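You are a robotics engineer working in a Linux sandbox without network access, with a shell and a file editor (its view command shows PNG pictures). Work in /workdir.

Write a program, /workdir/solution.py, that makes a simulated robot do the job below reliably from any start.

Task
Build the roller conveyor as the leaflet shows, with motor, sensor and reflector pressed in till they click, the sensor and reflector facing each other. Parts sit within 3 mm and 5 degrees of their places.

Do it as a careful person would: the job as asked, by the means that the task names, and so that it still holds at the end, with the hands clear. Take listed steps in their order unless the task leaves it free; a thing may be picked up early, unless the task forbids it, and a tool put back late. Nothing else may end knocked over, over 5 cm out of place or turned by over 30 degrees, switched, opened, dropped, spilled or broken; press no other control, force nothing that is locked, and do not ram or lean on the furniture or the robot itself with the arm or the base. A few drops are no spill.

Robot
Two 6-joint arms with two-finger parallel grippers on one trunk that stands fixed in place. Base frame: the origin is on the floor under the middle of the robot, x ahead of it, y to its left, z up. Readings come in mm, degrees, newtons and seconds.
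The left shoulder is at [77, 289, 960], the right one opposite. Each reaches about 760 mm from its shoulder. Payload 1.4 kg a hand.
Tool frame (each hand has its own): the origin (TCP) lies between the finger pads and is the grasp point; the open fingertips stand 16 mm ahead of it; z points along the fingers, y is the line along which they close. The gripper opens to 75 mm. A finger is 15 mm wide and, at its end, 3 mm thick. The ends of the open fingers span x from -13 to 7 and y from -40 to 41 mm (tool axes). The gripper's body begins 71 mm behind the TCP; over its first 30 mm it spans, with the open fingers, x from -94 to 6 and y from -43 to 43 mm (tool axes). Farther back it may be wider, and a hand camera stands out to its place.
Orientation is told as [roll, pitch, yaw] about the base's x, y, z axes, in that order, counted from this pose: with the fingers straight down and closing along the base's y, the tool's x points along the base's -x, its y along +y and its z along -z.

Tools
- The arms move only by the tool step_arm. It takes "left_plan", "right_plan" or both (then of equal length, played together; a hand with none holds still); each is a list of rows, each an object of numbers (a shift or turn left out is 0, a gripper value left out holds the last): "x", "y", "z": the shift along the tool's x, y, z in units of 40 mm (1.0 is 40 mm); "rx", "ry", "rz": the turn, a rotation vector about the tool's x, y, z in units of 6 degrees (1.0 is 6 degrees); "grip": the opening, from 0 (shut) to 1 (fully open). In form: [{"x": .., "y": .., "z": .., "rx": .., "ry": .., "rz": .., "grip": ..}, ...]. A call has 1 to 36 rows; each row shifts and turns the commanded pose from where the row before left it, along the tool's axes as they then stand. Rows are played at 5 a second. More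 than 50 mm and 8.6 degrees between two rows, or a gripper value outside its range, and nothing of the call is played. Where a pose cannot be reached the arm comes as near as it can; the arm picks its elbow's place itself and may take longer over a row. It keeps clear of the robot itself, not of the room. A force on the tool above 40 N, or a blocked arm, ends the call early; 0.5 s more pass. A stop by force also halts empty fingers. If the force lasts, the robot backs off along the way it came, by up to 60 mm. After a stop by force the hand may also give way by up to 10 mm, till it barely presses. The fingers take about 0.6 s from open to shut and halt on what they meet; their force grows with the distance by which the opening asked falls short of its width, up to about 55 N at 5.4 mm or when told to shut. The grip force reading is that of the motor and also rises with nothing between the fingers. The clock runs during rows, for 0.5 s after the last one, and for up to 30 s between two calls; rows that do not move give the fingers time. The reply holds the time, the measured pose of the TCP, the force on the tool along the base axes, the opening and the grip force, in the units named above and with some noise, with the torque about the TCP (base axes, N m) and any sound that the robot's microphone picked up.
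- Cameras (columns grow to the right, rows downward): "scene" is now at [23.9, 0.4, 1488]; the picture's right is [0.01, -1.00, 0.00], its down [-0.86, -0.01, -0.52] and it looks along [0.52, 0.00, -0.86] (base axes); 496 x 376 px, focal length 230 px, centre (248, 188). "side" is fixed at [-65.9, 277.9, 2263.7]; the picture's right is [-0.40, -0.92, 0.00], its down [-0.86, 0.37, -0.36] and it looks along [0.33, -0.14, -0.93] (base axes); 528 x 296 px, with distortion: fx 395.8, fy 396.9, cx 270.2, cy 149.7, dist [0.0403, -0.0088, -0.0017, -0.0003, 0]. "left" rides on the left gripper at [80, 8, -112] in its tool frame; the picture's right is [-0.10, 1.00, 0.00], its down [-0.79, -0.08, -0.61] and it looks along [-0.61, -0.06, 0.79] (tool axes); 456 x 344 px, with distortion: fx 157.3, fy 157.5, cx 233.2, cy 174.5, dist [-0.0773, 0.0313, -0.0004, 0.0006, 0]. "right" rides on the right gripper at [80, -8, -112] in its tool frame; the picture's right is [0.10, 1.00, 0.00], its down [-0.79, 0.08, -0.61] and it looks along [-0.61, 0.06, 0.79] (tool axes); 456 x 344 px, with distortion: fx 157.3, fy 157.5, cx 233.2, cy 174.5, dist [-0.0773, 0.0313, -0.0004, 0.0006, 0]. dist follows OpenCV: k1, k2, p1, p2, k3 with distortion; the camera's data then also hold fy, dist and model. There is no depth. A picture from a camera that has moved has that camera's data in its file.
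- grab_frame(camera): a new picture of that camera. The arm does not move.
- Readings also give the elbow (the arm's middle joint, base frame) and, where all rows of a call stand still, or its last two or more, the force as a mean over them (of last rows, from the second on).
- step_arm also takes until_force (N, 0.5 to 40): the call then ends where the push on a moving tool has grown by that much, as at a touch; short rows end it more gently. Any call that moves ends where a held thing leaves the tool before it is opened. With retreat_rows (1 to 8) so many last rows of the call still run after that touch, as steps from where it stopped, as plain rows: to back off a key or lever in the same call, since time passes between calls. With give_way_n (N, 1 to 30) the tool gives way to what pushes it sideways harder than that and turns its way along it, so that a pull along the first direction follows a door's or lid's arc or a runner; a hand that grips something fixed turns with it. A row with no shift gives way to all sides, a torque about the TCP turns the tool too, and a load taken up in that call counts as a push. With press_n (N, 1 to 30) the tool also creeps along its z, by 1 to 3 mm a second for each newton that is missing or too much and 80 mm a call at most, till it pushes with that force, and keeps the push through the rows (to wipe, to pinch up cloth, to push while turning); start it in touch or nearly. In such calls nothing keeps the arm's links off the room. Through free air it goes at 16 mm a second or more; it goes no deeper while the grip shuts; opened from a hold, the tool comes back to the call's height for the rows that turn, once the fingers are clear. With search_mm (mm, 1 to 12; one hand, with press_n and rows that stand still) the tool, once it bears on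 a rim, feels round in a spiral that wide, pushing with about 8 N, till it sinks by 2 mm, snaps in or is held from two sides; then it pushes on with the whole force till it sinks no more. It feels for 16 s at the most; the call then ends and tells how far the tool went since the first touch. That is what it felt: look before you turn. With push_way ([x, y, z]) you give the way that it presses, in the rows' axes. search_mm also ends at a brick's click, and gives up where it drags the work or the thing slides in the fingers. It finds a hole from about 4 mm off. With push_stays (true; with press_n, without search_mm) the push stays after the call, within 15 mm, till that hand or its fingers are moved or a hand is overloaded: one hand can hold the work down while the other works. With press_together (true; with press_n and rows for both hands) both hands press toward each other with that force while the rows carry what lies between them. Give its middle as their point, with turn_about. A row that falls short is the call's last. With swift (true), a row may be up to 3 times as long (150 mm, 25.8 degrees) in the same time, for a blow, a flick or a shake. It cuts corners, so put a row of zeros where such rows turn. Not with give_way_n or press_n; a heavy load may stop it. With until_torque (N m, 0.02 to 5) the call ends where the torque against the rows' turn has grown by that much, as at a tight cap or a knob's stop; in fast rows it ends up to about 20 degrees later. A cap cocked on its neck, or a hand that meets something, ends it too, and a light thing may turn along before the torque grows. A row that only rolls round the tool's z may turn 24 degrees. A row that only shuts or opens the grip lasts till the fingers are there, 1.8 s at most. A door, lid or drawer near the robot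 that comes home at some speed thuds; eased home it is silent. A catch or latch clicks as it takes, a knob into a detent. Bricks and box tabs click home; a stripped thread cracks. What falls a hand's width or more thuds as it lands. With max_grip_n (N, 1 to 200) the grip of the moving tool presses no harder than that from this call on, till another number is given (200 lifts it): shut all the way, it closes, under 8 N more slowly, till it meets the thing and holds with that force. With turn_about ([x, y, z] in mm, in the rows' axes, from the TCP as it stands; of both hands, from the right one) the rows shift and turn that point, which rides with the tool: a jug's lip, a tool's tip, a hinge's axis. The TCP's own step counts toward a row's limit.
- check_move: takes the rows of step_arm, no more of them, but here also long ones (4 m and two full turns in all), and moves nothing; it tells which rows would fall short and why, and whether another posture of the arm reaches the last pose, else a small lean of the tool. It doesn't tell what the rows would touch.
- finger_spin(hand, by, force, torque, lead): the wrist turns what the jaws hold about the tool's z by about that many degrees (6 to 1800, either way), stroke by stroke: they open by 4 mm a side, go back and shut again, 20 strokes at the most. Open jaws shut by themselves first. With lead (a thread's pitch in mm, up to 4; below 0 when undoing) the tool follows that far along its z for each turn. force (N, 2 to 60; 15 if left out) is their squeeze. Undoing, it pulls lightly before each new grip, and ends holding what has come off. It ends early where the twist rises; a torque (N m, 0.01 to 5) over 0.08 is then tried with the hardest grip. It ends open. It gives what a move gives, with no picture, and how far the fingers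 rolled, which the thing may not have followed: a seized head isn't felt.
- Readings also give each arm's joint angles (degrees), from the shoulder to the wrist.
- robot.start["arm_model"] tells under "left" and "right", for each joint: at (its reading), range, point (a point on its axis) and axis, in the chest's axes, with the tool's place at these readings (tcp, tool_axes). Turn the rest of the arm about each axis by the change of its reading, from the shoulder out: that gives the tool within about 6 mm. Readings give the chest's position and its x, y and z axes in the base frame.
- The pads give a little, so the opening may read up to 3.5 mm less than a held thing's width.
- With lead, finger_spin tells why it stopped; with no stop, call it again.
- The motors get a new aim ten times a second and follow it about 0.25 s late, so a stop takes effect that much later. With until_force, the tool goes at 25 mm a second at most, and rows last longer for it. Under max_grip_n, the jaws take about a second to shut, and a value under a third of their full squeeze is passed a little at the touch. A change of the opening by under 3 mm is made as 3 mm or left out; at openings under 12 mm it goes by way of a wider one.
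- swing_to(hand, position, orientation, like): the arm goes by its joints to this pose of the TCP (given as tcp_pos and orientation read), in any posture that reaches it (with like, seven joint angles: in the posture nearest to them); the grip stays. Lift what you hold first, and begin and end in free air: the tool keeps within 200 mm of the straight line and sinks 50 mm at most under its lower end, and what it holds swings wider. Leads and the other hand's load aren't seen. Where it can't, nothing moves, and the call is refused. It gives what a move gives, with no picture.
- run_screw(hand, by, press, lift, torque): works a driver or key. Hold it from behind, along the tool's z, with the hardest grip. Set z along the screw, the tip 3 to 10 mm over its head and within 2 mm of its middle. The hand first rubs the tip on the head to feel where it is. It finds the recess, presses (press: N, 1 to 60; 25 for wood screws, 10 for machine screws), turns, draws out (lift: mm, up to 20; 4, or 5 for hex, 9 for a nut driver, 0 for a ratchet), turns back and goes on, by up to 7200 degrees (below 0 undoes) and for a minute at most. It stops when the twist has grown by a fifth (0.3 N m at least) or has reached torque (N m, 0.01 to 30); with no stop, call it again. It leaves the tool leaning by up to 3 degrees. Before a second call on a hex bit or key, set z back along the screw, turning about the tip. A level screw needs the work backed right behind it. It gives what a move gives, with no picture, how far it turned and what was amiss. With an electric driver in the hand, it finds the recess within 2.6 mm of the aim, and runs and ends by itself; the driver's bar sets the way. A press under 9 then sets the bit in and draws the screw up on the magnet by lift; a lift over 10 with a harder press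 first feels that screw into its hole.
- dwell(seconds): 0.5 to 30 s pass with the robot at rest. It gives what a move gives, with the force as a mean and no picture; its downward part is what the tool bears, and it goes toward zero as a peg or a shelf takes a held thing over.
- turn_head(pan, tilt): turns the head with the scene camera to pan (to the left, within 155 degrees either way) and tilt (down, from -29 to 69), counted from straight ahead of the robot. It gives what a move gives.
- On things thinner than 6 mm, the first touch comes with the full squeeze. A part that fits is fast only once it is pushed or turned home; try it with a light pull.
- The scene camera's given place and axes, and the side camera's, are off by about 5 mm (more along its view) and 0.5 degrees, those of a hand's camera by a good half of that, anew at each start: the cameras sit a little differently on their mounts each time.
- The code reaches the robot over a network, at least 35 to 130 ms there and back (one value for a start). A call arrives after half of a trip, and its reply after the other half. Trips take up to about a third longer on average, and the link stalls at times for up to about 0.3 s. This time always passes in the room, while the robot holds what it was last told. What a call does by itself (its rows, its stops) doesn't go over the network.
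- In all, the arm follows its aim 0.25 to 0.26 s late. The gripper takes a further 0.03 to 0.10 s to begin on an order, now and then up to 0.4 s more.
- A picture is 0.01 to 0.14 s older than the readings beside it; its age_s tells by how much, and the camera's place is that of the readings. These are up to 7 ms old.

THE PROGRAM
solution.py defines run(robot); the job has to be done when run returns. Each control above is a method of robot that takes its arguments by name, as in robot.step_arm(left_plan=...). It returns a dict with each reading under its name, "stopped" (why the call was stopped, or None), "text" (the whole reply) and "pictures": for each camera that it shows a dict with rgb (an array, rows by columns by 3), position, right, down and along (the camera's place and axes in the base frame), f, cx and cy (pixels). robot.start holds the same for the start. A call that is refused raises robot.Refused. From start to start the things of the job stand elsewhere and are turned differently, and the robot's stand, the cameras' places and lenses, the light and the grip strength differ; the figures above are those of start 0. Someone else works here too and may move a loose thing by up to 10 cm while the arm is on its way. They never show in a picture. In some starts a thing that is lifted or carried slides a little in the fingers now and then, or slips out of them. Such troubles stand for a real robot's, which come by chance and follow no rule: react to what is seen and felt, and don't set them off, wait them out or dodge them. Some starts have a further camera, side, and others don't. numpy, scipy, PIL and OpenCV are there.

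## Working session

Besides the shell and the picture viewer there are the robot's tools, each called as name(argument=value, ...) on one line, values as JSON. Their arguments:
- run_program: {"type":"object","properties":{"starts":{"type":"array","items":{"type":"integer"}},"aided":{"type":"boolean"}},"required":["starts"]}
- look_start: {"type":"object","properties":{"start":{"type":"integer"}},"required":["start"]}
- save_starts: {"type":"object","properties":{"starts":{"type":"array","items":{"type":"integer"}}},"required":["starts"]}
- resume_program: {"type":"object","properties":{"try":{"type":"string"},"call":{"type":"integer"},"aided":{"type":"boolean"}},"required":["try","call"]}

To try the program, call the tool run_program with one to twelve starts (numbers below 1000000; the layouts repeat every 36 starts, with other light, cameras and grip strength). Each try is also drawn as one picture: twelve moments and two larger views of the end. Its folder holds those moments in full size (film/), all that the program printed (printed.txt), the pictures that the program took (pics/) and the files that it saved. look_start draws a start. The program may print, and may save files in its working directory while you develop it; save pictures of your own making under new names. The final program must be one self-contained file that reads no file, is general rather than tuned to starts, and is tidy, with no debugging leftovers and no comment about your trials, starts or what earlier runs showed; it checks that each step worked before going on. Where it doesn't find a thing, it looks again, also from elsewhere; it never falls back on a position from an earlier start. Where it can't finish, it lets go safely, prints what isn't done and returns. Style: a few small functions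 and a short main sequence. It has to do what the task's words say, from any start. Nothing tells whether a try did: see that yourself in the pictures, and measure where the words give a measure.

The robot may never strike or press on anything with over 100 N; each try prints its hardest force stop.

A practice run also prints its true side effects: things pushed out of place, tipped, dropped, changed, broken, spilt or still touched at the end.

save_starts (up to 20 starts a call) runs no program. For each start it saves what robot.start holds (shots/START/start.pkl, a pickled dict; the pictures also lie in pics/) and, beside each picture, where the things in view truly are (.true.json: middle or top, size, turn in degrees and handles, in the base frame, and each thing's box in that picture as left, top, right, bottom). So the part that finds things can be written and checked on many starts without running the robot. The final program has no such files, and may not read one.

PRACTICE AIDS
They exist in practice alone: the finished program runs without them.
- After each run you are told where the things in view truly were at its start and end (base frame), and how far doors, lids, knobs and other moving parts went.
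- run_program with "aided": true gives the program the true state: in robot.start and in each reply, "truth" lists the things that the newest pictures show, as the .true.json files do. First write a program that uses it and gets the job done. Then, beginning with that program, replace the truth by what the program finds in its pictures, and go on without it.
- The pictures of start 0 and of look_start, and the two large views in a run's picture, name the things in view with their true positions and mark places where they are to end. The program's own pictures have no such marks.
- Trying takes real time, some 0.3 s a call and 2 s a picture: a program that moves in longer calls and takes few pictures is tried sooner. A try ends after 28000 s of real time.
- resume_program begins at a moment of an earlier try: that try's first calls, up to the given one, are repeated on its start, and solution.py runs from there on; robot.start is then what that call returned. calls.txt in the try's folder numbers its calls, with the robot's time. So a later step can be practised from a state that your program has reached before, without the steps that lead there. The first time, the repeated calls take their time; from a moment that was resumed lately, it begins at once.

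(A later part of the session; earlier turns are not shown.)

```bash
cd /workdir; ls; ls src dev runs | head -100; wc -l src/*
```

```text
dev
pics
runs
shots
solution.py
src
start0
view
dev:
__pycache__
aid.py
ba.py
build.py
c1.py
c2.py
c3.py
c4.py
c5.py
c6.py
c7.py
c8.py
c9.py
close.py
col.pkl
core.py
d1.py
d2.py
d3.py
d4.py
d5.py
d6.py
d7.py
d8.py
data.py
draw.py
f1.py
f2.py
final.py
harness.py
kerr.pkl
kin.py
lay.py
m0.py
m1.py
m2.py
m3.py
m4.py
m5.py
m6.py
n1.py
n2.py
o_frame.pkl
o_ller.pkl
o_otor.pkl
o_rail.pkl
o_stop.pkl
pl1.py
plot.py
rec.py
run_survey.py
s1.py
s2.py
s3.py
s4.py
s5.py
s6.py
s7.py
sheet.py
sight.pkl
sight2.pkl
t1.py
t2.py
t3.py
t4.py
t5.py
up.py
v1.py
v2.py
v3.py
v4.py
vis.py

runs:
002_start1
004_start0
005_start13
006_start13
007_start2
007_start4
008_start0
008_start13
008_start3
008_start34
009_start0
009_start2
009_start20
009_start30
009_start5
009_start6
010_start0
010_start1
010_start7
010_start9
011_start0
011_start9
012_start0
012_start4
013_start0
   66 src/p1_base.py
  157 src/p2_arm.py
  241 src/p3_shapes.py
  147 src/p4_plan.py
  132 src/p5_vision.py
  227 src/p6_hand.py
  182 src/p7_find.py
  133 src/p8_cell.py
  235 src/p9_work.py
 1520 total
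```

```bash
cd /workdir; cat src/p1_base.py src/p2_arm.py src/p3_shapes.py
```

```text
"""Build the roller conveyor of the leaflet with two arms and their hand cameras."""
import copy
import itertools
from collections import namedtuple

import cv2
import numpy as np
from numpy.linalg import inv, norm

cv2.setNumThreads(1)

TABLE = 740.0
DOWN = np.diag([-1.0, 1.0, -1.0, 1.0])     # tool axes with the fingers straight down


class Trouble(Exception):
    """A step did not work."""


# ---------------------------------------------------------------- poses (4 x 4, mm and degrees)

def shift(x=0.0, y=0.0, z=0.0):
    x, y, z = np.broadcast_arrays(x, y, z)
    T = np.tile(np.eye(4), x.shape + (1, 1))
    T[..., :3, 3] = np.stack([x, y, z], -1)
    return T


def turn(axis, degrees):
    a = np.radians(degrees)
    i, j = ('xyz'.index(axis) + 1) % 3, ('xyz'.index(axis) + 2) % 3
    T = np.tile(np.eye(4), np.shape(a) + (1, 1))
    T[..., i, i] = T[..., j, j] = np.cos(a)
    T[..., j, i], T[..., i, j] = np.sin(a), -np.sin(a)
    return T


def flat(x, y, z, yaw):
    return shift(x, y, z) @ turn('z', yaw)


def twist(v):
    """The pose of a small motion: shift in mm, rotation vector in radians."""
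    T = shift(*v[:3])
    T[:3, :3] = cv2.Rodrigues(np.array(v[3:], float))[0]
    return T


def untwist(T):
    return np.r_[T[:3, 3], cv2.Rodrigues(np.ascontiguousarray(T[:3, :3]))[0].ravel()]


def apply(T, points):
    return points @ np.swapaxes(T[..., :3, :3], -1, -2) + T[..., None, :3, 3]


def yaw_of(T):
    return np.degrees(np.arctan2(T[..., 1, 0], T[..., 0, 0]))


def gap(A, B):
    """How far apart two poses are, in mm and in degrees."""
    d = untwist(inv(A) @ B)
    return norm(d[:3]), np.degrees(norm(d[3:]))


# ---------------------------------------------------------------- the arms

class Chain:
    """Kinematics of one arm. Joints count alike for both arms, from the upright reference posture."""

    REFERENCE = np.array([0, 0, 90, 90, 90, 0.0])
    USED = [0, 1, 3, 4, 5, 6]

    def __init__(self, start, side):
        model = start['arm_model'][side]
        points, axes = (np.array(model[k], float)[self.USED] for k in ('point', 'axis'))
        points += start['chest position']
        tcp = np.add(model['tcp'], start['chest position'])
        for i, angle in enumerate(self.REFERENCE - np.array(model['at'])[self.USED]):
            R = cv2.Rodrigues(axes[i] * np.radians(angle))[0]
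            tcp = R @ (tcp - points[i]) + points[i]
            points[i + 1:] = (points[i + 1:] - points[i]) @ R.T + points[i]
            axes[i + 1:] = axes[i + 1:] @ R.T
        self.sign = np.sign(axes.sum(1))
        self.base = np.r_[points[0, :2], points[1, 2]]
        self.place = shift(*self.base)
        wrist = np.r_[points[3, :2], points[4, 2]]
        self.links = np.diff([self.base, points[1], points[2], points[3], wrist, tcp], axis=0) * [1, 0, 1]
        self.low, self.high = np.sort(self.joints(np.array(model['range']).T), axis=0)

    def joints(self, reading):
        return (np.array(reading)[..., self.USED] - self.REFERENCE) * self.sign

    def frames(self, q):
        """The frames of the six joints and of the tool."""
        q = np.asarray(q, float)
        T, out = self.place, []
        for i, (axis, link) in enumerate(zip('zyyyxz', [np.zeros(3), *self.links[:4], np.zeros(3)])):
            T = T @ shift(*link) @ turn(axis, q[..., i])
            out.append(T)
        return np.stack(out + [T @ shift(*self.links[4]) @ DOWN], -3)

    def pose(self, q):
        return self.frames(q)[..., 6, :, :]

    def solve(self, T):
        """Joint angles for tool poses, NaN where the arm is too short."""
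        W = inv(self.place) @ T @ DOWN @ shift(*-self.links[4])
        x, y, z = np.moveaxis(W[..., :3, 3], -1, 0)
        heading = np.arctan2(y, x)
        M = turn('z', -np.degrees(heading)) @ W
        pitch = np.arctan2(M[..., 0, 2], M[..., 2, 2])
        r = np.hypot(x, y) - self.links[0, 0] - self.links[3, 2] * np.sin(pitch)
        z = z - self.links[3, 2] * np.cos(pitch)
        a, b = norm(self.links[1]), norm(self.links[2])
        with np.errstate(invalid='ignore'):
            bend = np.arccos((r * r + z * z - a * a - b * b) / (2 * a * b))
        shoulder = np.arctan2(r, z) - np.arctan2(b * np.sin(bend), a + b * np.cos(bend))
        elbow = bend - np.arctan2(self.links[2, 0], self.links[2, 2])
        return np.degrees(np.stack([heading, shoulder, elbow, pitch - shoulder - elbow,
                                    -np.arcsin(np.clip(M[..., 1, 2], -1, 1)),
                                    np.arctan2(M[..., 1, 0], M[..., 1, 1])], -1))

    def levers(self, q, point):
        """Rows of [motion of the point in mm, axis] for a radian of each joint."""
        F = self.frames(q)[..., :6, :, :]
        axes = np.stack([F[..., i, :3, k] for i, k in enumerate([2, 1, 1, 1, 0, 2])], -2)
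        return np.concatenate([np.cross(axes, np.asarray(point)[..., None, :] - F[..., :3, 3]), axes], -1)


STIFFNESS = np.array([80, 80, 80, 10, 10, 10]) * 1000.0      # N mm per radian


def paced(path, top=8.0):
    """Joint vectors along a path, one a row, that gather speed and lose it gently."""
    path = np.array(path)
    way = np.r_[0, np.cumsum(np.abs(np.diff(path, axis=0) * [1, 1, 1, 1.3, 1.3, 0.9]).max(1) + 1e-9)]
    steps = [0.5]
    while 2 * sum(steps) < way[-1]:
        steps.append(min(steps[-1] + 1.3, top))
    marks = np.cumsum(steps + steps[::-1] if way[-1] > 0.6 else [1])
    return list(np.array([np.interp(marks * way[-1] / marks[-1], way, joint) for joint in path.T]).T)


class Drive:
    """Moves one arm's joints, as they are read. Friction makes each joint trail its aim by a band."""

    def __init__(self, robot, side):
        self.robot, self.side = robot, side
        self.model = Chain(robot.start, side)
        self.read(robot.start)
        self.aim = self.q
        self.bias = np.zeros(6)      # the middle of the band, from the reading

    def read(self, reply):
        roll, pitch, yaw = reply[self.side + '_orientation']
        T = shift(*reply[self.side + '_tcp_pos']) @ turn('z', yaw) @ turn('y', pitch) @ turn('x', roll) @ DOWN
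        rough, fine = self.model.joints(reply[self.side + '_joint angles']), self.model.solve(T)
        self.q = fine if np.abs(fine - rough).max() < 0.3 else rough
        self.width, self.reply = reply[self.side + '_grip_width'], reply

    @property
    def band(self):
        reach = norm(self.model.frames(self.q)[3, :2, 3] - self.model.base[:2])
        return np.array([0.3, np.interp(reach, (270, 450), (0.95, 1.3)), 0.7, 0.62, 0.58, 0.5])

    def grip(self, opening):
        self.play([self.aim] * 2, opening)

    def relax(self):
        """Stop pushing."""
        self.play(np.linspace(self.aim, self.q + self.bias, 3)[1:])

    def push(self, force, point):
        """Press straight down at a point, by aiming each joint beyond its place as far as its spring asks."""
        bend = np.degrees(self.model.levers(self.q, point)[:, 2] * -force / STIFFNESS)
        self.play(np.linspace(self.aim, self.q + self.bias + bend + np.clip(bend, -self.band, self.band), 6)[[1, 2, 3, 4, 5, 5]])

    def swing(self, q):
        """Go to these joints through free air; afterwards the aim is known exactly."""
        T = self.model.pose(q) @ DOWN
        angles = np.degrees([np.arctan2(T[2, 1], T[2, 2]), -np.arcsin(T[2, 0]), np.arctan2(T[1, 0], T[0, 0])])
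        self.read(self.robot.swing_to(hand=self.side, position=T[:3, 3].tolist(), orientation=angles.tolist()))
        self.aim, self.bias = q, np.zeros(6)

    def play(self, aims, opening=None, **options):
        """Send the aim through these joint vectors, one row each or more where a step is too long."""
        rows, last = [], self.aim
        for aim in aims:
            poses = self.model.pose(np.linspace(last, aim, 9))
            mm, degrees = 8 * np.max([gap(A, B) for A, B in zip(poses, poses[1:])], 0)
            count = int(max(mm / 45, degrees / 8, np.abs(aim - last).max() / 9)) + 1
            rows += list(np.linspace(last, aim, count + 1)[1:])
            last = aim
        for first in range(0, len(rows), 36):
            part = np.array([self.aim] + rows[first:first + 36])
            poses = self.model.pose(part)
            steps = [untwist(T) / np.repeat([40, np.radians(6)], 3) for T in inv(poses[:-1]) @ poses[1:]]
            plan = [dict(zip(('x', 'y', 'z', 'rx', 'ry', 'rz'), s.tolist())) for s in steps]
            if opening is not None:
                plan[0]['grip'] = float(opening) / 75
            self.read(self.robot.step_arm(**{self.side + '_plan': plan}, **options))
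            self.aim = part[-1]
            if self.reply['stopped']:
                self.aim = self.q + self.bias
                raise Trouble(f'the {self.side} arm was stopped: {self.reply["stopped"]}')

    def follow(self, path, opening=None, free=True):
        """Lead the joints along a path, each aim ahead of its joint by the band. In free air, learn where that lies."""
        band, before, last, aims = self.band, self.q, self.q, []
        lead = np.clip(self.aim - self.bias - self.q, -0.5 * band, 0.5 * band)
        for q in path:
            goes = np.abs(q - last) > [0.03, 0.04, 0.04, 0.06, 0.06, 0.08]
            lead, last = np.where(goes, np.sign(q - last) * band, lead), np.where(goes, q, last)
            aims.append(last + lead + self.bias)
        self.play(aims + aims[-1:], opening)
        if free:
            ahead = self.aim - self.q
            went = ((self.q - before) * lead > 0) & (np.abs(self.q - before) > 0.1) & (np.abs(lead) >= band)
            self.bias = np.clip(self.bias + 0.4 * went * (ahead - lead - self.bias), ahead - 1.4 * band, ahead + 1.4 * band)


# ---------------------------------------------------------------- shapes of the things

class Solid:
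    """A convex polygon drawn out along an axis."""

    def __init__(self, colour, polygon, low, high, axis=2, smooth=False):
        polygon = np.array(polygon, np.float32)
        polygon = polygon if cv2.contourArea(polygon, True) > 0 else polygon[::-1]
        e = np.eye(3)[axis]
        ring = polygon @ np.eye(3)[[(axis + 1) % 3, (axis + 2) % 3]]
        A, B = ring + low * e, ring + high * e
        N = np.cross(np.roll(ring, -1, 0) - ring, e)
        N /= norm(N, axis=1)[:, None]
        self.colour, self.corners, self.axis = colour, np.r_[A, B], e
        self.planes = np.r_[np.c_[N, (N * A).sum(1)], [np.r_[e, high], np.r_[-e, -low]]]
        self.edges = []      # two ends, the normals of the two faces, whether it shows only as an outline
        for i in range(len(N)):
            self.edges += [(A[i - 1], A[i], N[i - 1], -e, False), (B[i - 1], B[i], N[i - 1], e, False),
                           (A[i], B[i], N[i - 1], N[i], smooth)]

    def holds(self, points, slack=0.0):
        return (points @ self.planes[:, :3].T - self.planes[:, 3]).max(1) < slack

    def patches(self, step):
        """Rows of [point, normal, area] spread over the faces."""
        for plane in self.planes:
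            n = plane[:3]
            u = np.roll(self.axis, 1) if abs(n @ self.axis) > 0.5 else self.axis
            axes = np.array([u, np.cross(n, u)])
            face = self.corners[np.abs(self.corners @ n - plane[3]) < 1e-3] @ axes.T
            size = np.ptp(face, axis=0)
            counts = np.ceil(size / step).astype(int)
            cells = (np.array(list(np.ndindex(*counts))) + 0.5) * size / counts + face.min(0)
            for point in cells @ axes + n * plane[3]:
                if self.holds(point[None], 1e-3)[0]:
                    yield np.r_[point, n, (size / counts).prod()]


def box(colour, x, y, z):
    """Each extent is a pair of bounds or a half width."""
    (x0, x1), (y0, y1) = [(-v, v) if np.isscalar(v) else v for v in (x, y)]
    return Solid(colour, [(x0, y0), (x1, y0), (x1, y1), (x0, y1)], *z)


def circle(a, b, radius, count):
    t = np.arange(count) * 2 * np.pi / count
    return np.c_[np.cos(t), np.sin(t)] * radius * (1 + (np.pi / count) ** 2 / 4) + (a, b)


def rod(colour, a, b, radius, low, high, axis=2, count=8):
    return Solid(colour, circle(a, b, radius, count), low, high, axis, smooth=True)


def socket(colour, x, y, outer, wall, z):
    (x0, x1), (y0, y1) = (x - outer[0], x + outer[0]), (y - outer[1], y + outer[1])
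    return ([box(colour, (x0, x1), span, z) for span in ((y0, y0 + wall), (y1 - wall, y1))]
            + [box(colour, span, (y0 + wall, y1 - wall), z) for span in ((x0, x0 + wall), (x1 - wall, x1))])


def mark(points, normal=(0, 0, 1), closed=True):
    """Lines drawn on a face."""
    points, normal = np.array(points, float), np.array(normal, float)
    return [(points[i - 1], points[i], normal, normal, False) for i in range(0 if closed else 1, len(points))]


def hole(x, y, z, radius):
    return mark(np.c_[circle(x, y, radius, 10), np.full(10, z)])


class Shape:
    """Points along the edges and on the faces of some solids, to be compared with pictures."""

    def __init__(self, solids, marks=(), step=5.0):
        self.solids = solids
        self.corners = np.concatenate([s.corners for s in solids])
        self.middle = (self.corners.min(0) + self.corners.max(0)) / 2
        self.radius = norm(self.corners - self.middle, axis=1).max()
        rows = []
        for a, b, n1, n2, smooth in [e for s in solids for e in s.edges] + list(marks):
            length = norm(b - a)
            count = max(1, round(length / step))
            rows += [np.r_[a + (b - a) * (k + 0.5) / count, (b - a) / length, n1, n2, smooth, length / count]
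                     for k in range(count)]
        rows = np.array(rows)
        P, t, n1, n2 = (rows[:, i:i + 3] for i in (0, 3, 6, 9))
        bend = (n1 * n2).sum(1)[:, None]
        across = [(m * bend - n) / np.sqrt(np.maximum(1 - bend ** 2, 1e-9)) for m, n in ((n1, n2), (n2, n1))]
        first, second = self.holds(P + 0.05 * (n1 + across[0])), self.holds(P + 0.05 * (n2 + across[1]))
        ahead = self.holds(P + 0.05 * (n1 + n2))
        keep = (~first & ~second & ~ahead) | ((first ^ second) & ahead & (rows[:, 12] == 0))
        self.points, self.tangents, self.normals = P[keep], t[keep], np.stack([n1, n2])[:, keep]
        self.smooth, self.lengths, self.drawn = rows[keep, 12] > 0, rows[keep, 13], bend[keep, 0] > 0.999
        faces = [(row, s.colour) for s in solids for row in s.patches(2 * step)]
        faces = [(row, colour) for row, colour in faces if not self.holds(row[None, :3] + 0.05 * row[3:6])[0]]
        self.patches, self.colours = np.array([f[0] for f in faces]), np.array([f[1] for f in faces])

    def holds(self, points):
        return np.any([s.holds(points) for s in self.solids], 0)

    def hides(self, eye, points, grow=-0.08):
        """Which points the solids hide from the eye, all in the shape's frame."""
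        hidden = np.zeros(len(points), bool)
        for solid in self.solids:
            N, d = solid.planes[:, :3], solid.planes[:, 3:] + grow
            here, there = N @ points.T - d, (N @ eye)[:, None] - d
            t = here / (here - there + 1e-12)
            enter = np.where(here > 0, np.where(there > 0, 2, t), 0).max(0)
            hidden |= enter < np.where((here <= 0) & (there > 0), t, 1).min(0)
        return hidden


def bed_shape():
    solids = [box('slate', 140, 105, (2.5, 10))]
    solids += [rod('steel', x, y, 2.5, 10, 22.6) for x in (-80, 80) for y in (-61, 61)]
    solids += socket('red', 40, 88, (10.5, 10.5), 3, (10, 22.2)) + socket('blue', 40, -88, (10.5, 10.5), 3, (10, 22.2))
    return Shape(solids + socket('steel', -80, 0, (17.6, 23.7), 2.4, (10, 14.6)))


def frame_shape():
    cuts = [(-106, 2.4)] + [(x, 3.4) for x in SLOTS] + [(106, 2.4)]
    ends = [-120] + [x + s * w for x, w in cuts for s in (-1, 1)] + [120]
    teeth = [Solid('steel', [(42.7, a), (55.6, a), (58.8, a + 2), (58.8, b - 2), (55.6, b), (42.7, b)], -3, 3, axis=1)
             for a, b in zip(ends[::2], ends[1::2])]
    pins = [rod('steel', x, 0, 2.5, 58.8, 69.7) for x in (-60, 60)]
    return Shape([box('steel', 120, 3, (0, 42.7)), box('steel', 120, (3, 26), (0, 5))] + teeth + pins,
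                 hole(-80, 15, 5, 3.6) + hole(80, 15, 5, 3.6))


def roller_shape(colour):
    return Shape([rod(colour, 0, 0, 11, -40.5, 40.5, axis=0, count=16)]
                 + [rod('steel', 0, 0, 2.5, *span, axis=0) for span in ((-52, -40.5), (40.5, 52))], step=4)


def motor_shape():
    return Shape([box('black', 20, 14, (0, 30)), box('steel', 11, 14.1, (8.6, 30.1)),
                  rod('orange', 0, 21, 13, 25, 37, axis=0, count=16)], step=3)


def post_shape(head, marks=()):
    return Shape([box('steel', 7, 7, (0, 10)), box('steel', 12, 12, (10, 14)), box('steel', 7, 7, (14, 74))] + head,
                 marks, step=3)


def leaflet_shape():
    face = np.array([(0, 0), (265, 135), (264, 137), (-1, 2)])
    return Shape([Solid('paper', face, -210, 210, axis=1)], step=12)


def grasps(width, points, pitches, spins=(0, 180), facing=np.eye(4)):
    """Tool poses on a part, with the pads' middle at these (x, z), each with its width and its cost."""
    return [(facing @ shift(x, 0, z) @ turn('z', spin) @ turn('y', pitch) @ DOWN @ shift(z=-PAD), width,
             extra + (min(abs(pitch), 45) / 30) ** 2)
            for x, z, extra in points for spin in spins for pitch in pitches]


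def give(leans, skews=(0,), lean_cost=1.0):
    """Leans and skews of the hand which a part follows as the fingers shut, cheapest first, with their cost."""
    return sorted([(lean, skew, lean_cost * (lean / 12) ** 2 + (skew / 12) ** 2 + bool(lean or skew))
                   for lean in leans for skew in skews], key=lambda option: option[2])


def tipped(degrees, half_width):
    """A part's pose on one of its long bottom edges, from which it falls flat, and the cost of that."""
    edge = shift(y=-np.sign(degrees) * half_width)
    return edge @ turn('x', degrees) @ inv(edge), (degrees / 15) ** 2


class Kind:
    """What all things of one sort share. Parts lie along their x; posts face along it."""

    def __init__(self, name, shape, bulk, grips=(), slack=give([0]), rests=(np.eye(4),), tips=(), half_turn=False):
        self.name, self.shape, self.slack, self.rests, self.half_turn = name, shape, slack, rests, half_turn
        self.tips = [(np.eye(4), 0), *tips]
        self.twins = [turn('z', 180)] * (not half_turn)      # turns after which it looks much the same
        self.bulk = np.array(bulk, float)        # rounded boxes: middle, half size, radius
        self.balls = np.c_[shape.points[::4], np.zeros(len(shape.points[::4]))]
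        self.grips, self.widths, self.costs = [np.array(v) for v in zip(*grips)] or [None] * 3


PAD = 8.0                                        # the pads' middle lies this far ahead of the TCP
SLOTS = [-80, -40, 0, 40, 80]
PITCHES = [-50, -42, -34, -26, -18, -9, 0, 12, 24, 34]
ALL_ROUND = range(-180, 180, 9)
LEANS, SKEWS = [0, -10, 10, -20, 20, -30, 30], [0, -15, 15, -30, 30]
POST_PITCHES = [-66, -58] + PITCHES + [44]
POST_BULK = [(0, 0, 37, 7, 7, 37, 0), (0, 0, 12, 12, 12, 2, 0)]

BED = Kind('bed', bed_shape(), [(0, 0, 5, 140, 105, 5, 0), (40, 88, 16, 10.5, 10.5, 6, 0),
                                (40, -88, 16, 10.5, 10.5, 6, 0), (-80, 0, 12, 17.6, 23.7, 2.6, 0)]
           + [(x, y, 16, 0, 0, 6, 2.5) for x in (-80, 80) for y in (-61, 61)])
LEAFLET = Kind('leaflet', leaflet_shape(), [(100 + z / 4, 0, z + 13, 100 - z / 4, 212, 14, 0) for z in range(0, 260, 27)])
MOUNT = Kind('mount', Shape([box('black', 160, 430, (0, 70))], step=60), [(0, 0, 35, 165, 430, 38, 0)])
CRADLE = Kind('cradle', Shape([box('wood', 115, 35, (0, 9))], step=7), [(0, 0, 6, 115, 35, 6, 0)], half_turn=True)
STAND = Kind('stand', Shape([box('wood', 60, 25, (0, 8))]), [(0, 0, 4, 60, 25, 4, 0), (0, 0, 9, 44, 12, 9, 0)],
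             half_turn=True)
FRAME = Kind('side frame', frame_shape(),
             [(0, 0, 29.5, 120, 3, 29.5, 0), (0, 14.5, 2.5, 120, 11.5, 2.5, 0)]
             + [(x, 0, 63, 0, 0, 4.5, 2.5) for x in (-60, 60)],
             grasps(6, [(x, 40, (x / 40) ** 2) for x in (0, -20, 20, -55, 55, -95, 95)], PITCHES), give(LEANS, SKEWS))
RAIL = Kind('guide rail', Shape([box('yellow', 95, 7, (0, 16))], hole(-60, 0, 16, 3) + hole(60, 0, 16, 3)),
            [(0, 0, 8, 95, 7, 8, 0)],
            grasps(14, [(x, 11, (x / 30) ** 2) for x in (0, -30, 30, -70, 70)], PITCHES),
            give(LEANS[:5], SKEWS), half_turn=True)
ROLLER, DRIVE_ROLLER = (
    Kind(name, roller_shape(colour), [(0, 0, 0, 34, 0, 0, 11), (0, 0, 0, 50, 0, 0, 2.5)],
         grasps(22, [(x, z, (x / 15) ** 2 + (z / 2) ** 2) for x in (0, -25, 25) for z in (0, 3)], PITCHES),
         give(LEANS, SKEWS + [-45, 45], 0.5), [shift(z=11)], [tipped(a, 0) for a in (-20, 20)], True)
    for name, colour in (('steel roller', 'steel'), ('drive roller', 'green')))
STOP = Kind('end stop', Shape([box('red', 56, 1.8, (14, 59.8)), box('red', 41.4, 7, (0, 14)),
                               box('black', 30, 5.5, (42, 60))], step=4),
            [(0, 0, 37, 56, 2, 23, 0), (0, 0, 7, 41.5, 7, 7, 0), (0, 0, 51, 30, 5.5, 9, 0)],
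            grasps(11, [(x, 50, (x / 15) ** 2) for x in (0, -18, 18)], PITCHES), give(LEANS, SKEWS), half_turn=True)
MOTOR = Kind('motor', motor_shape(), [(0, 0, 15, 20, 14, 15, 0), (31, 0, 21, 3, 8, 8, 4)],
             grasps(28, [(0, 20, 0)], PITCHES)
             + grasps(57, [(0, 0, 1)], ALL_ROUND, facing=flat(8.5, 0, 19, 90))
             + [g for s in (-90, 90) for g in grasps(30, [(0, 3, 0)], PITCHES, facing=shift(z=15) @ turn('x', s))],
             give(LEANS[:5], SKEWS + [-45, 45]), [np.eye(4)] + [shift(z=14) @ turn('x', s) for s in (-90, 90)],
             [tipped(a, 14) for a in (-25, -12, 12, 25)])
MOTOR.twins = [shift(z=15) @ turn('x', a) @ shift(z=-15) for a in (90, 180, 270)]
LEAFLET.twins = []
ARROW = [(-9.3, -2.9), (-9.3, 2.9), (0.5, 2.9), (0.5, 7.7), (11.4, 0), (0.5, -7.7), (0.5, -2.9)]
SENSOR = Kind('sensor', post_shape([box('blue', 13, 10, (74, 104))], mark([(x, y, 104) for x, y in ARROW])),
              POST_BULK + [(1, 0, 89, 14, 10, 15, 0)],
              grasps(20, [(0, 88, 0)], POST_PITCHES) + grasps(14, [(0, 55, 1)], POST_PITCHES[:4], (0, 90, 180, 270))
              + grasps(27, [(0.5, 92, 1)], POST_PITCHES, (90, 270)), give([0, -6, 6]))
REFLECTOR = Kind('reflector', post_shape([box('black', 5, 14, (74, 104)), box('red', (5, 7), 13, (75, 103))]),
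                 POST_BULK + [(1, 0, 89, 6, 14, 15, 0)],
                 grasps(28, [(0, 88, 0.5)], POST_PITCHES) + grasps(14, [(0, 55, 1)], POST_PITCHES[:4], (0, 90, 180, 270))
                 + grasps(12, [(1, 88, 0)], POST_PITCHES, (90, 270)), give([0, -6, 6]))


class Thing:
    def __init__(self, kind, pose):
        self.kind, self.pose = kind, pose
        self.fitted = False

    @property
    def middle(self):
        return apply(self.pose, self.kind.shape.middle[None])[0]
```

```bash
cd /workdir; cat src/p4_plan.py src/p5_vision.py
```

```text
# ---------------------------------------------------------------- where a hand can go

FINGER = [(14.5, -7, 3), (8, -12, 4.3), (0, -16, 5.7), (-11, -24, 7.7), (-23, -35, 12.5), (-36, -49, 18), (-48, -72, 23)]
SWEPT = 6.0                                      # room, in mm, that the bulky parts of an arm keep


def finger_balls(opening):
    """Balls [x, y, z, radius] that fill the fingers; FINGER holds their z, back edge and thickness."""
    balls = np.array([(x, side, z, thick / 2) for z, back, thick in FINGER for side in (-1, 1)
                      for x in np.linspace(back + thick / 2, 5.5 - thick / 2, int((5 - back) / max(thick, 7)) + 2)])
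    balls = np.tile(balls, np.shape(opening) + (1, 1))
    balls[..., 1] *= np.expand_dims(opening, -1) / 2 + balls[..., 3]
    return balls


BODY_BALLS = np.array([(x, y, z, 13) for x in range(-84, 0, 20) for y in (-32, -11, 11, 32) for z in (-68, -92)]
                      + [(80, 0, -112, 20), (55, 0, -120, 14), (30, 0, -120, 14), (-44, 0, -130, 45)], float)


def moved(T, balls):
    centres = apply(T, balls[..., :3])
    return np.concatenate([centres, np.broadcast_to(balls[..., 3:], centres.shape[:-1] + (1,))], -1)


def arm_balls(chain, q, opening):
    """Balls that fill the arm from the elbow to the fingertips."""
    F = chain.frames(q)
    links = [moved(F[..., 2, :, :], np.array([(x, 0, 60.0, 45) for x in range(60, 250, 45)])),
             moved(F[..., 4, :, :], np.array([(0, 0, 0.0, 42), (45, 0, 0, 38)])), moved(F[..., 6, :, :], BODY_BALLS)]
    links = np.concatenate(links, -2) + [0, 0, 0, SWEPT]
    return np.concatenate([links, moved(F[..., 6, :, :], finger_balls(opening))], -2)


def clearance(balls, things, floor=TABLE):
    """The least gap from each set of balls to the table and these things, if it is under 60 mm."""
    P, r = balls[..., :3].reshape(-1, 3), balls[..., 3].ravel()
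    gaps = np.minimum(P[:, 2] - floor - r, 60)
    for thing in things:
        local, bulk = apply(inv(thing.pose), P), thing.kind.bulk
        reach = (np.abs(bulk[:, :3]) + bulk[:, 3:6] + bulk[:, 6:]).max(0)
        near = np.flatnonzero((np.abs(local) - reach).max(1) - r < gaps)
        for box in bulk:
            d = np.abs(local[near] - box[:3]) - box[3:6]
            gaps[near] = np.minimum(gaps[near], norm(np.maximum(d, 0), axis=1) + np.minimum(d.max(1), 0) - box[6] - r[near])
    return gaps.reshape(balls.shape[:-1]).min(-1)


def strain(chain, q):
    """Grows as joints come near their limits or the arm gets straight; infinite beyond."""
    low = np.maximum(chain.low + 5, [-100, -35, -66, -180, -70, -180])
    room = np.minimum(q - low, np.minimum(chain.high - 5, [100, 100, 80, 0, 70, 180]) - q)
    cost = (np.maximum(1 - room / 18, 0) ** 2).sum(-1) * 4 + (q[..., 5] / 120) ** 2 / 2
    return np.where((room > 0).all(-1), cost, np.inf)


def effort(chain, poses, openings, things, safety=0.8):
    """The cost of having the tool at these poses: strain, and nearness to things."""
    q = chain.solve(poses).reshape(-1, 6)
    openings = np.broadcast_to(openings, poses.shape[:-2]).ravel()
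    cost = strain(chain, q)
    reached = np.flatnonzero(np.isfinite(cost))
    for some in np.split(reached, range(500, len(reached), 500)):
        gaps = clearance(arm_balls(chain, q[some], openings[some]), things)
        cost[some] += np.where(gaps > safety, 3 * np.maximum(1 - (gaps - safety) / 4.2, 0) ** 2, np.inf)
    return cost.reshape(poses.shape[:-2])


# ---------------------------------------------------------------- which grasp takes a part to its place

REGRASP, ASIDE = 6.0, 10.0                       # the cost of setting a part down again, and of moving another away

Take = namedtuple('Take', 'cost arm grasp tool opening')


def opened(width, margin):
    return np.minimum(width + 2 * margin, 75)


def best_take(chains, part, after, things):
    """The cheapest way to grasp the part, given what each arm and grasp will cost afterwards."""
    kind, best = part.kind, Take(np.inf, 0, 0, None, None)
    exact = part.pose @ kind.grips
    pads = exact @ shift(z=PAD)
    about = flat(*pads[:, :3, 3].T, np.degrees(np.arctan2(pads[:, 0, 1], -pads[:, 1, 1])))
    for lean, skew, extra in kind.slack:
        tools = about @ turn('z', skew) @ turn('x', lean) @ inv(about) @ exact
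        for (arm, chain), (margin, penalty) in itertools.product(enumerate(chains), ((10, 0), (5, 1))):
            cost = after[arm] + kind.costs + extra + penalty
            worth = np.flatnonzero(cost < best.cost)
            wide = opened(kind.widths[worth], margin + abs(skew) / 3 + abs(lean) / 5)
            cost = cost[worth] + effort(chain, tools[worth], wide, things + [part])
            if (cost < best.cost).any():
                i = cost.argmin()
                best = Take(cost[i], arm, worth[i], tools[worth[i]], wide[i])
    return best


def put_costs(chains, kind, places, things):
    """The cost of letting go at each of these poses of the part, by place, arm and grasp."""
    return np.stack([effort(chain, places[:, None] @ kind.grips, opened(kind.widths, 4), things) for chain in chains], 1)


def free_places(part, things, count=6):
    """Poses in which the part could be set down, spread over the free table."""
    x, y = (v.ravel() for v in np.mgrid[250:521:15, -480:481:15])
    gaps = clearance(np.stack([x, y, 0 * x + TABLE + 10, 0 * x + 80], -1)[:, None], things, 0)
    spots = []
    for _ in range(count):
        best = gaps.argmax()
        spots.append((x[best], y[best]))
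        gaps = np.where(np.hypot(x - x[best], y - y[best]) < 120, -np.inf, gaps)
    rests = [r for r in part.kind.rests if r[2, 2] > 0.9 or abs(r[2, 1] - part.pose[2, 1]) < 0.3]
    places = np.array([flat(*spot, TABLE, yaw) @ rest for spot in spots for rest in rests for yaw in range(0, 360, 30)])
    return places[clearance(moved(places, part.kind.balls), things, 0) > 15]


def detours(chains, part, seated, things):
    """Poses for letting go of the part over the table, and the cost of going on from each in one or two moves."""
    kind, spots = part.kind, free_places(part, things)
    again = put_costs(chains, kind, spots, things) + kind.costs + REGRASP
    onward = (again + seated).min((1, 2))
    places = np.concatenate([spots @ tip for tip, _ in kind.tips])
    extra = np.repeat([cost for _, cost in kind.tips], len(spots))
    puts = put_costs(chains, kind, places, things) + extra[:, None, None]
    twice = (again + (puts + np.tile(onward, len(kind.tips))[:, None, None]).min(0)).min((1, 2))
    onward = np.tile(np.minimum(onward, twice), len(kind.tips))
    return places, onward + extra, (puts + onward[:, None, None]).min(0)


def plan_take(chains, part, seats, things):
    """The grasp to begin with: one that also suits a seat, or else one that leads there by way of the table."""
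    seated = put_costs(chains, part.kind, seats, things).min(0)
    take = best_take(chains, part, seated, things)
    if take.cost > REGRASP + 3:
        take = best_take(chains, part, np.minimum(seated, detours(chains, part, seated, things)[2]), things)
    return take


def in_the_way(chains, part, things):
    """The fewest tall loose parts whose going would bring this one within easy reach."""
    tall = [t for t in things if t.kind.grips is not None and not t.fitted and t.kind.shape.middle[2] > 20]
    near = sorted(tall, key=lambda t: norm(t.middle - part.middle))[:3]
    options = [some for count in range(3) for some in itertools.combinations(near, count)]
    return min(options, key=lambda some: ASIDE * len(some)
               + best_take(chains, part, (0, 0), [t for t in things if t not in some]).cost)


# ---------------------------------------------------------------- fitting shapes to the edges in pictures

TUNE = dict(crease=0.3, gamma=2, blur=0.6)


def camera_pose(picture):
    u, _, v = np.linalg.svd(np.array([picture[k] for k in ('right', 'down', 'along')]).T)
    T = shift(*picture['position'])
    T[:3, :3] = u @ v
    return T


class View:
    """A picture with its camera, and a mask of the pixels that show the room."""

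    def __init__(self, picture):
        self.rgb, self.pose = picture['rgb'], camera_pose(picture)
        self.f = np.array([picture['f'], picture.get('fy', picture['f'])])
        self.centre = np.array([picture['cx'], picture['cy']]) - 0.5
        self.dist = np.array(picture.get('dist', np.zeros(5)), float)
        self.light = cv2.GaussianBlur(255 * (self.rgb.astype(np.float32) / 255) ** TUNE['gamma'], (0, 0), TUNE['blur'])
        rows, columns = np.indices(self.rgb.shape[:2])
        self.mask = np.uint8(norm((np.dstack([columns, rows]) - self.centre) / self.f, axis=2) < 1.25)
        self.mask[:3] = self.mask[-3:] = self.mask[:, :3] = self.mask[:, -3:] = 0

    def pixels(self, points, pose=None):
        x, y, z = np.moveaxis(apply(inv(self.pose if pose is None else pose), points), -1, 0)
        x, y = np.clip(np.array([x, y]) / np.maximum(z, 1e-3), -9, 9)
        r = np.minimum(x * x + y * y, 4)
        k1, k2, p1, p2, k3 = self.dist
        g = 1 + r * (k1 + r * (k2 + r * k3))
        return np.stack([x * g + 2 * p1 * x * y + p2 * (r + 2 * x * x),
                         y * g + p1 * (r + 2 * y * y) + 2 * p2 * x * y], -1) * self.f + self.centre

    def outline(self, points, mask, value=0, grow=2):
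        """Paint the outline of a convex body into a mask."""
        hull = cv2.convexHull(self.pixels(points).round().astype(np.int32))
        cv2.fillConvexPoly(mask, hull, value)
        cv2.polylines(mask, [hull], True, value, 2 * grow + 1)


def sample(image, pixels, how=cv2.INTER_LINEAR):
    grid = np.atleast_3d(pixels.T).T if pixels.ndim == 2 else pixels
    values = cv2.remap(image, np.ascontiguousarray(grid, np.float32), None, how) if pixels.size else image[:1, :0]
    return values[0] if pixels.ndim == 2 else values


def unhidden(view, points, things):
    """Which of these points the camera can see past the hand and the things."""
    seen = sample(view.mask, view.pixels(points), cv2.INTER_NEAREST) > 0
    for thing in things:
        shape, back = thing.kind.shape, inv(thing.pose)
        eye, local = (back @ view.pose)[:3, 3], apply(back, points)
        rays = (local - eye) / norm(local - eye, axis=1)[:, None]
        near = np.flatnonzero(seen & (norm(np.cross(rays, shape.middle - eye), axis=1) < shape.radius))
        if len(near):
            seen[near] = ~shape.hides(eye, local[near])
    return seen


Edges = namedtuple('Edges', 'points tangents lengths sizes')


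def visible_edges(view, group, others=()):
    """The edge points of a group of things that show in a view. Creases count less than outlines."""
    rows = []
    for thing in group:
        shape = thing.kind.shape
        a, b = (((inv(thing.pose) @ view.pose)[:3, 3] - shape.points) * shape.normals).sum(-1)
        shown = np.where(shape.smooth, a * b < 0, (a > 0) | (b > 0))
        rows.append(np.c_[apply(thing.pose, shape.points), shape.tangents @ thing.pose[:3, :3].T, shape.lengths,
                          np.where((a * b < 0) | shape.drawn, 1, TUNE['crease'])][shown])
    rows = np.concatenate(rows)
    rows = rows[unhidden(view, rows[:, :3], [*group, *others])]
    return Edges(rows[:, :3], rows[:, 3:6], rows[:, 6], rows[:, 7])


def nearest_edge(view, pixels, normals, blur):
    """How far along each normal the likeliest edge lies, and how far to trust it."""
    steps = np.arange(-int(2.5 * blur + 2), int(2.5 * blur + 2) + 0.1, 0.5)
    lines, aside = pixels[:, None] + steps[:, None] * normals[:, None], normals[:, None, ::-1] * [-1.2, 1.2]
    light = sum(sample(view.light, lines + k * aside) for k in (-1, 0, 1)) / 3
    slope = norm(light[:, 2:] - light[:, :-2], axis=2) / 1.73
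    a, b, c = slope[:, :-2], slope[:, 1:-1], slope[:, 2:]
    peak = (b > a) & (b >= c)
    offsets = steps[2:-2] + 0.25 * peak * (c - a) / np.maximum(2 * b - a - c, 1e-6)
    contrast = b / (2 * light[:, 2:-2].mean(2) + 12.5)
    trust = peak * contrast ** 2 / (contrast ** 2 + 0.035 ** 2) * np.exp(-0.5 * (offsets / blur) ** 2)
    rank = trust * np.sqrt(contrast)
    best = np.arange(len(rank)), rank.argmax(1)
    return offsets[best], trust[best] * rank[best] / (rank.sum(1) + 1e-9)


Match = namedtuple('Match', 'slopes offsets weights size')


def match(view, edges, motion, frame, blur):
    """Compare edge points, moved by a motion, with the picture. Slopes are pixels per twist of the moved frame."""
    if not len(edges.points):
        return Match(np.zeros((0, 6)), np.zeros(0), np.zeros(0), 0.0)
    local, frame = apply(inv(frame), edges.points), motion @ frame
    pixels = view.pixels(apply(frame, local + 0.1 * np.eye(4)[:, None, 1:]))
    pixels, slopes = pixels[0], np.moveaxis(pixels[1:] - pixels[0], 0, -1) * 10
    along = (slopes @ (edges.tangents @ (inv(motion) @ frame)[:3, :3])[..., None])[..., 0]
    scale = norm(along, axis=1) + 1e-9
    normals = along[:, ::-1] * [1, -1] / scale[:, None]
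    offsets, trust = nearest_edge(view, pixels, normals, blur)
    across, sizes = (normals[:, None] @ slopes)[:, 0], edges.sizes * np.minimum(scale * edges.lengths / 3, 1.5)
    return Match(np.c_[across, np.cross(local, across)], offsets, trust * sizes, sizes.sum())


Fit = namedtuple('Fit', 'motion quality size information')
COARSE, FINE = (5, 5, 3.5, 3.5, 2.5, 2, 1.4, 1, 1), (2, 1.4, 1.4, 1, 1, 1)


def fit(views, group, frame, leeway, blurs=FINE, others=(), edges=None):
    """The motion that lays a group of things onto their edges in the views.

    The leeway tells how far, in mm and degrees along the axes of the frame, the group is likely to be off."""
    prior, state = np.diag(1 / (np.array(leeway) * np.repeat([1, np.pi / 180], 3)) ** 2), np.eye(4)
    for count, blur in enumerate(blurs):
        motion = frame @ state @ inv(frame)
        if count == 0:
            edges = edges or [visible_edges(view, group, others) for view in views]
        matches = [match(view, e, motion, frame, blur) for view, e in zip(views, edges)]
        slopes, offsets, weights = (np.concatenate(column) for column in list(zip(*matches))[:3])
        pull = slopes.T * weights / blur ** 2
        state = state @ twist(np.linalg.solve(pull @ slopes + prior, pull @ offsets - prior @ untwist(state)))
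    size = sum(m.size for m in matches)
    return Fit(frame @ state @ inv(frame), weights.sum() / (size + 1e-9), size, pull @ slopes)
```

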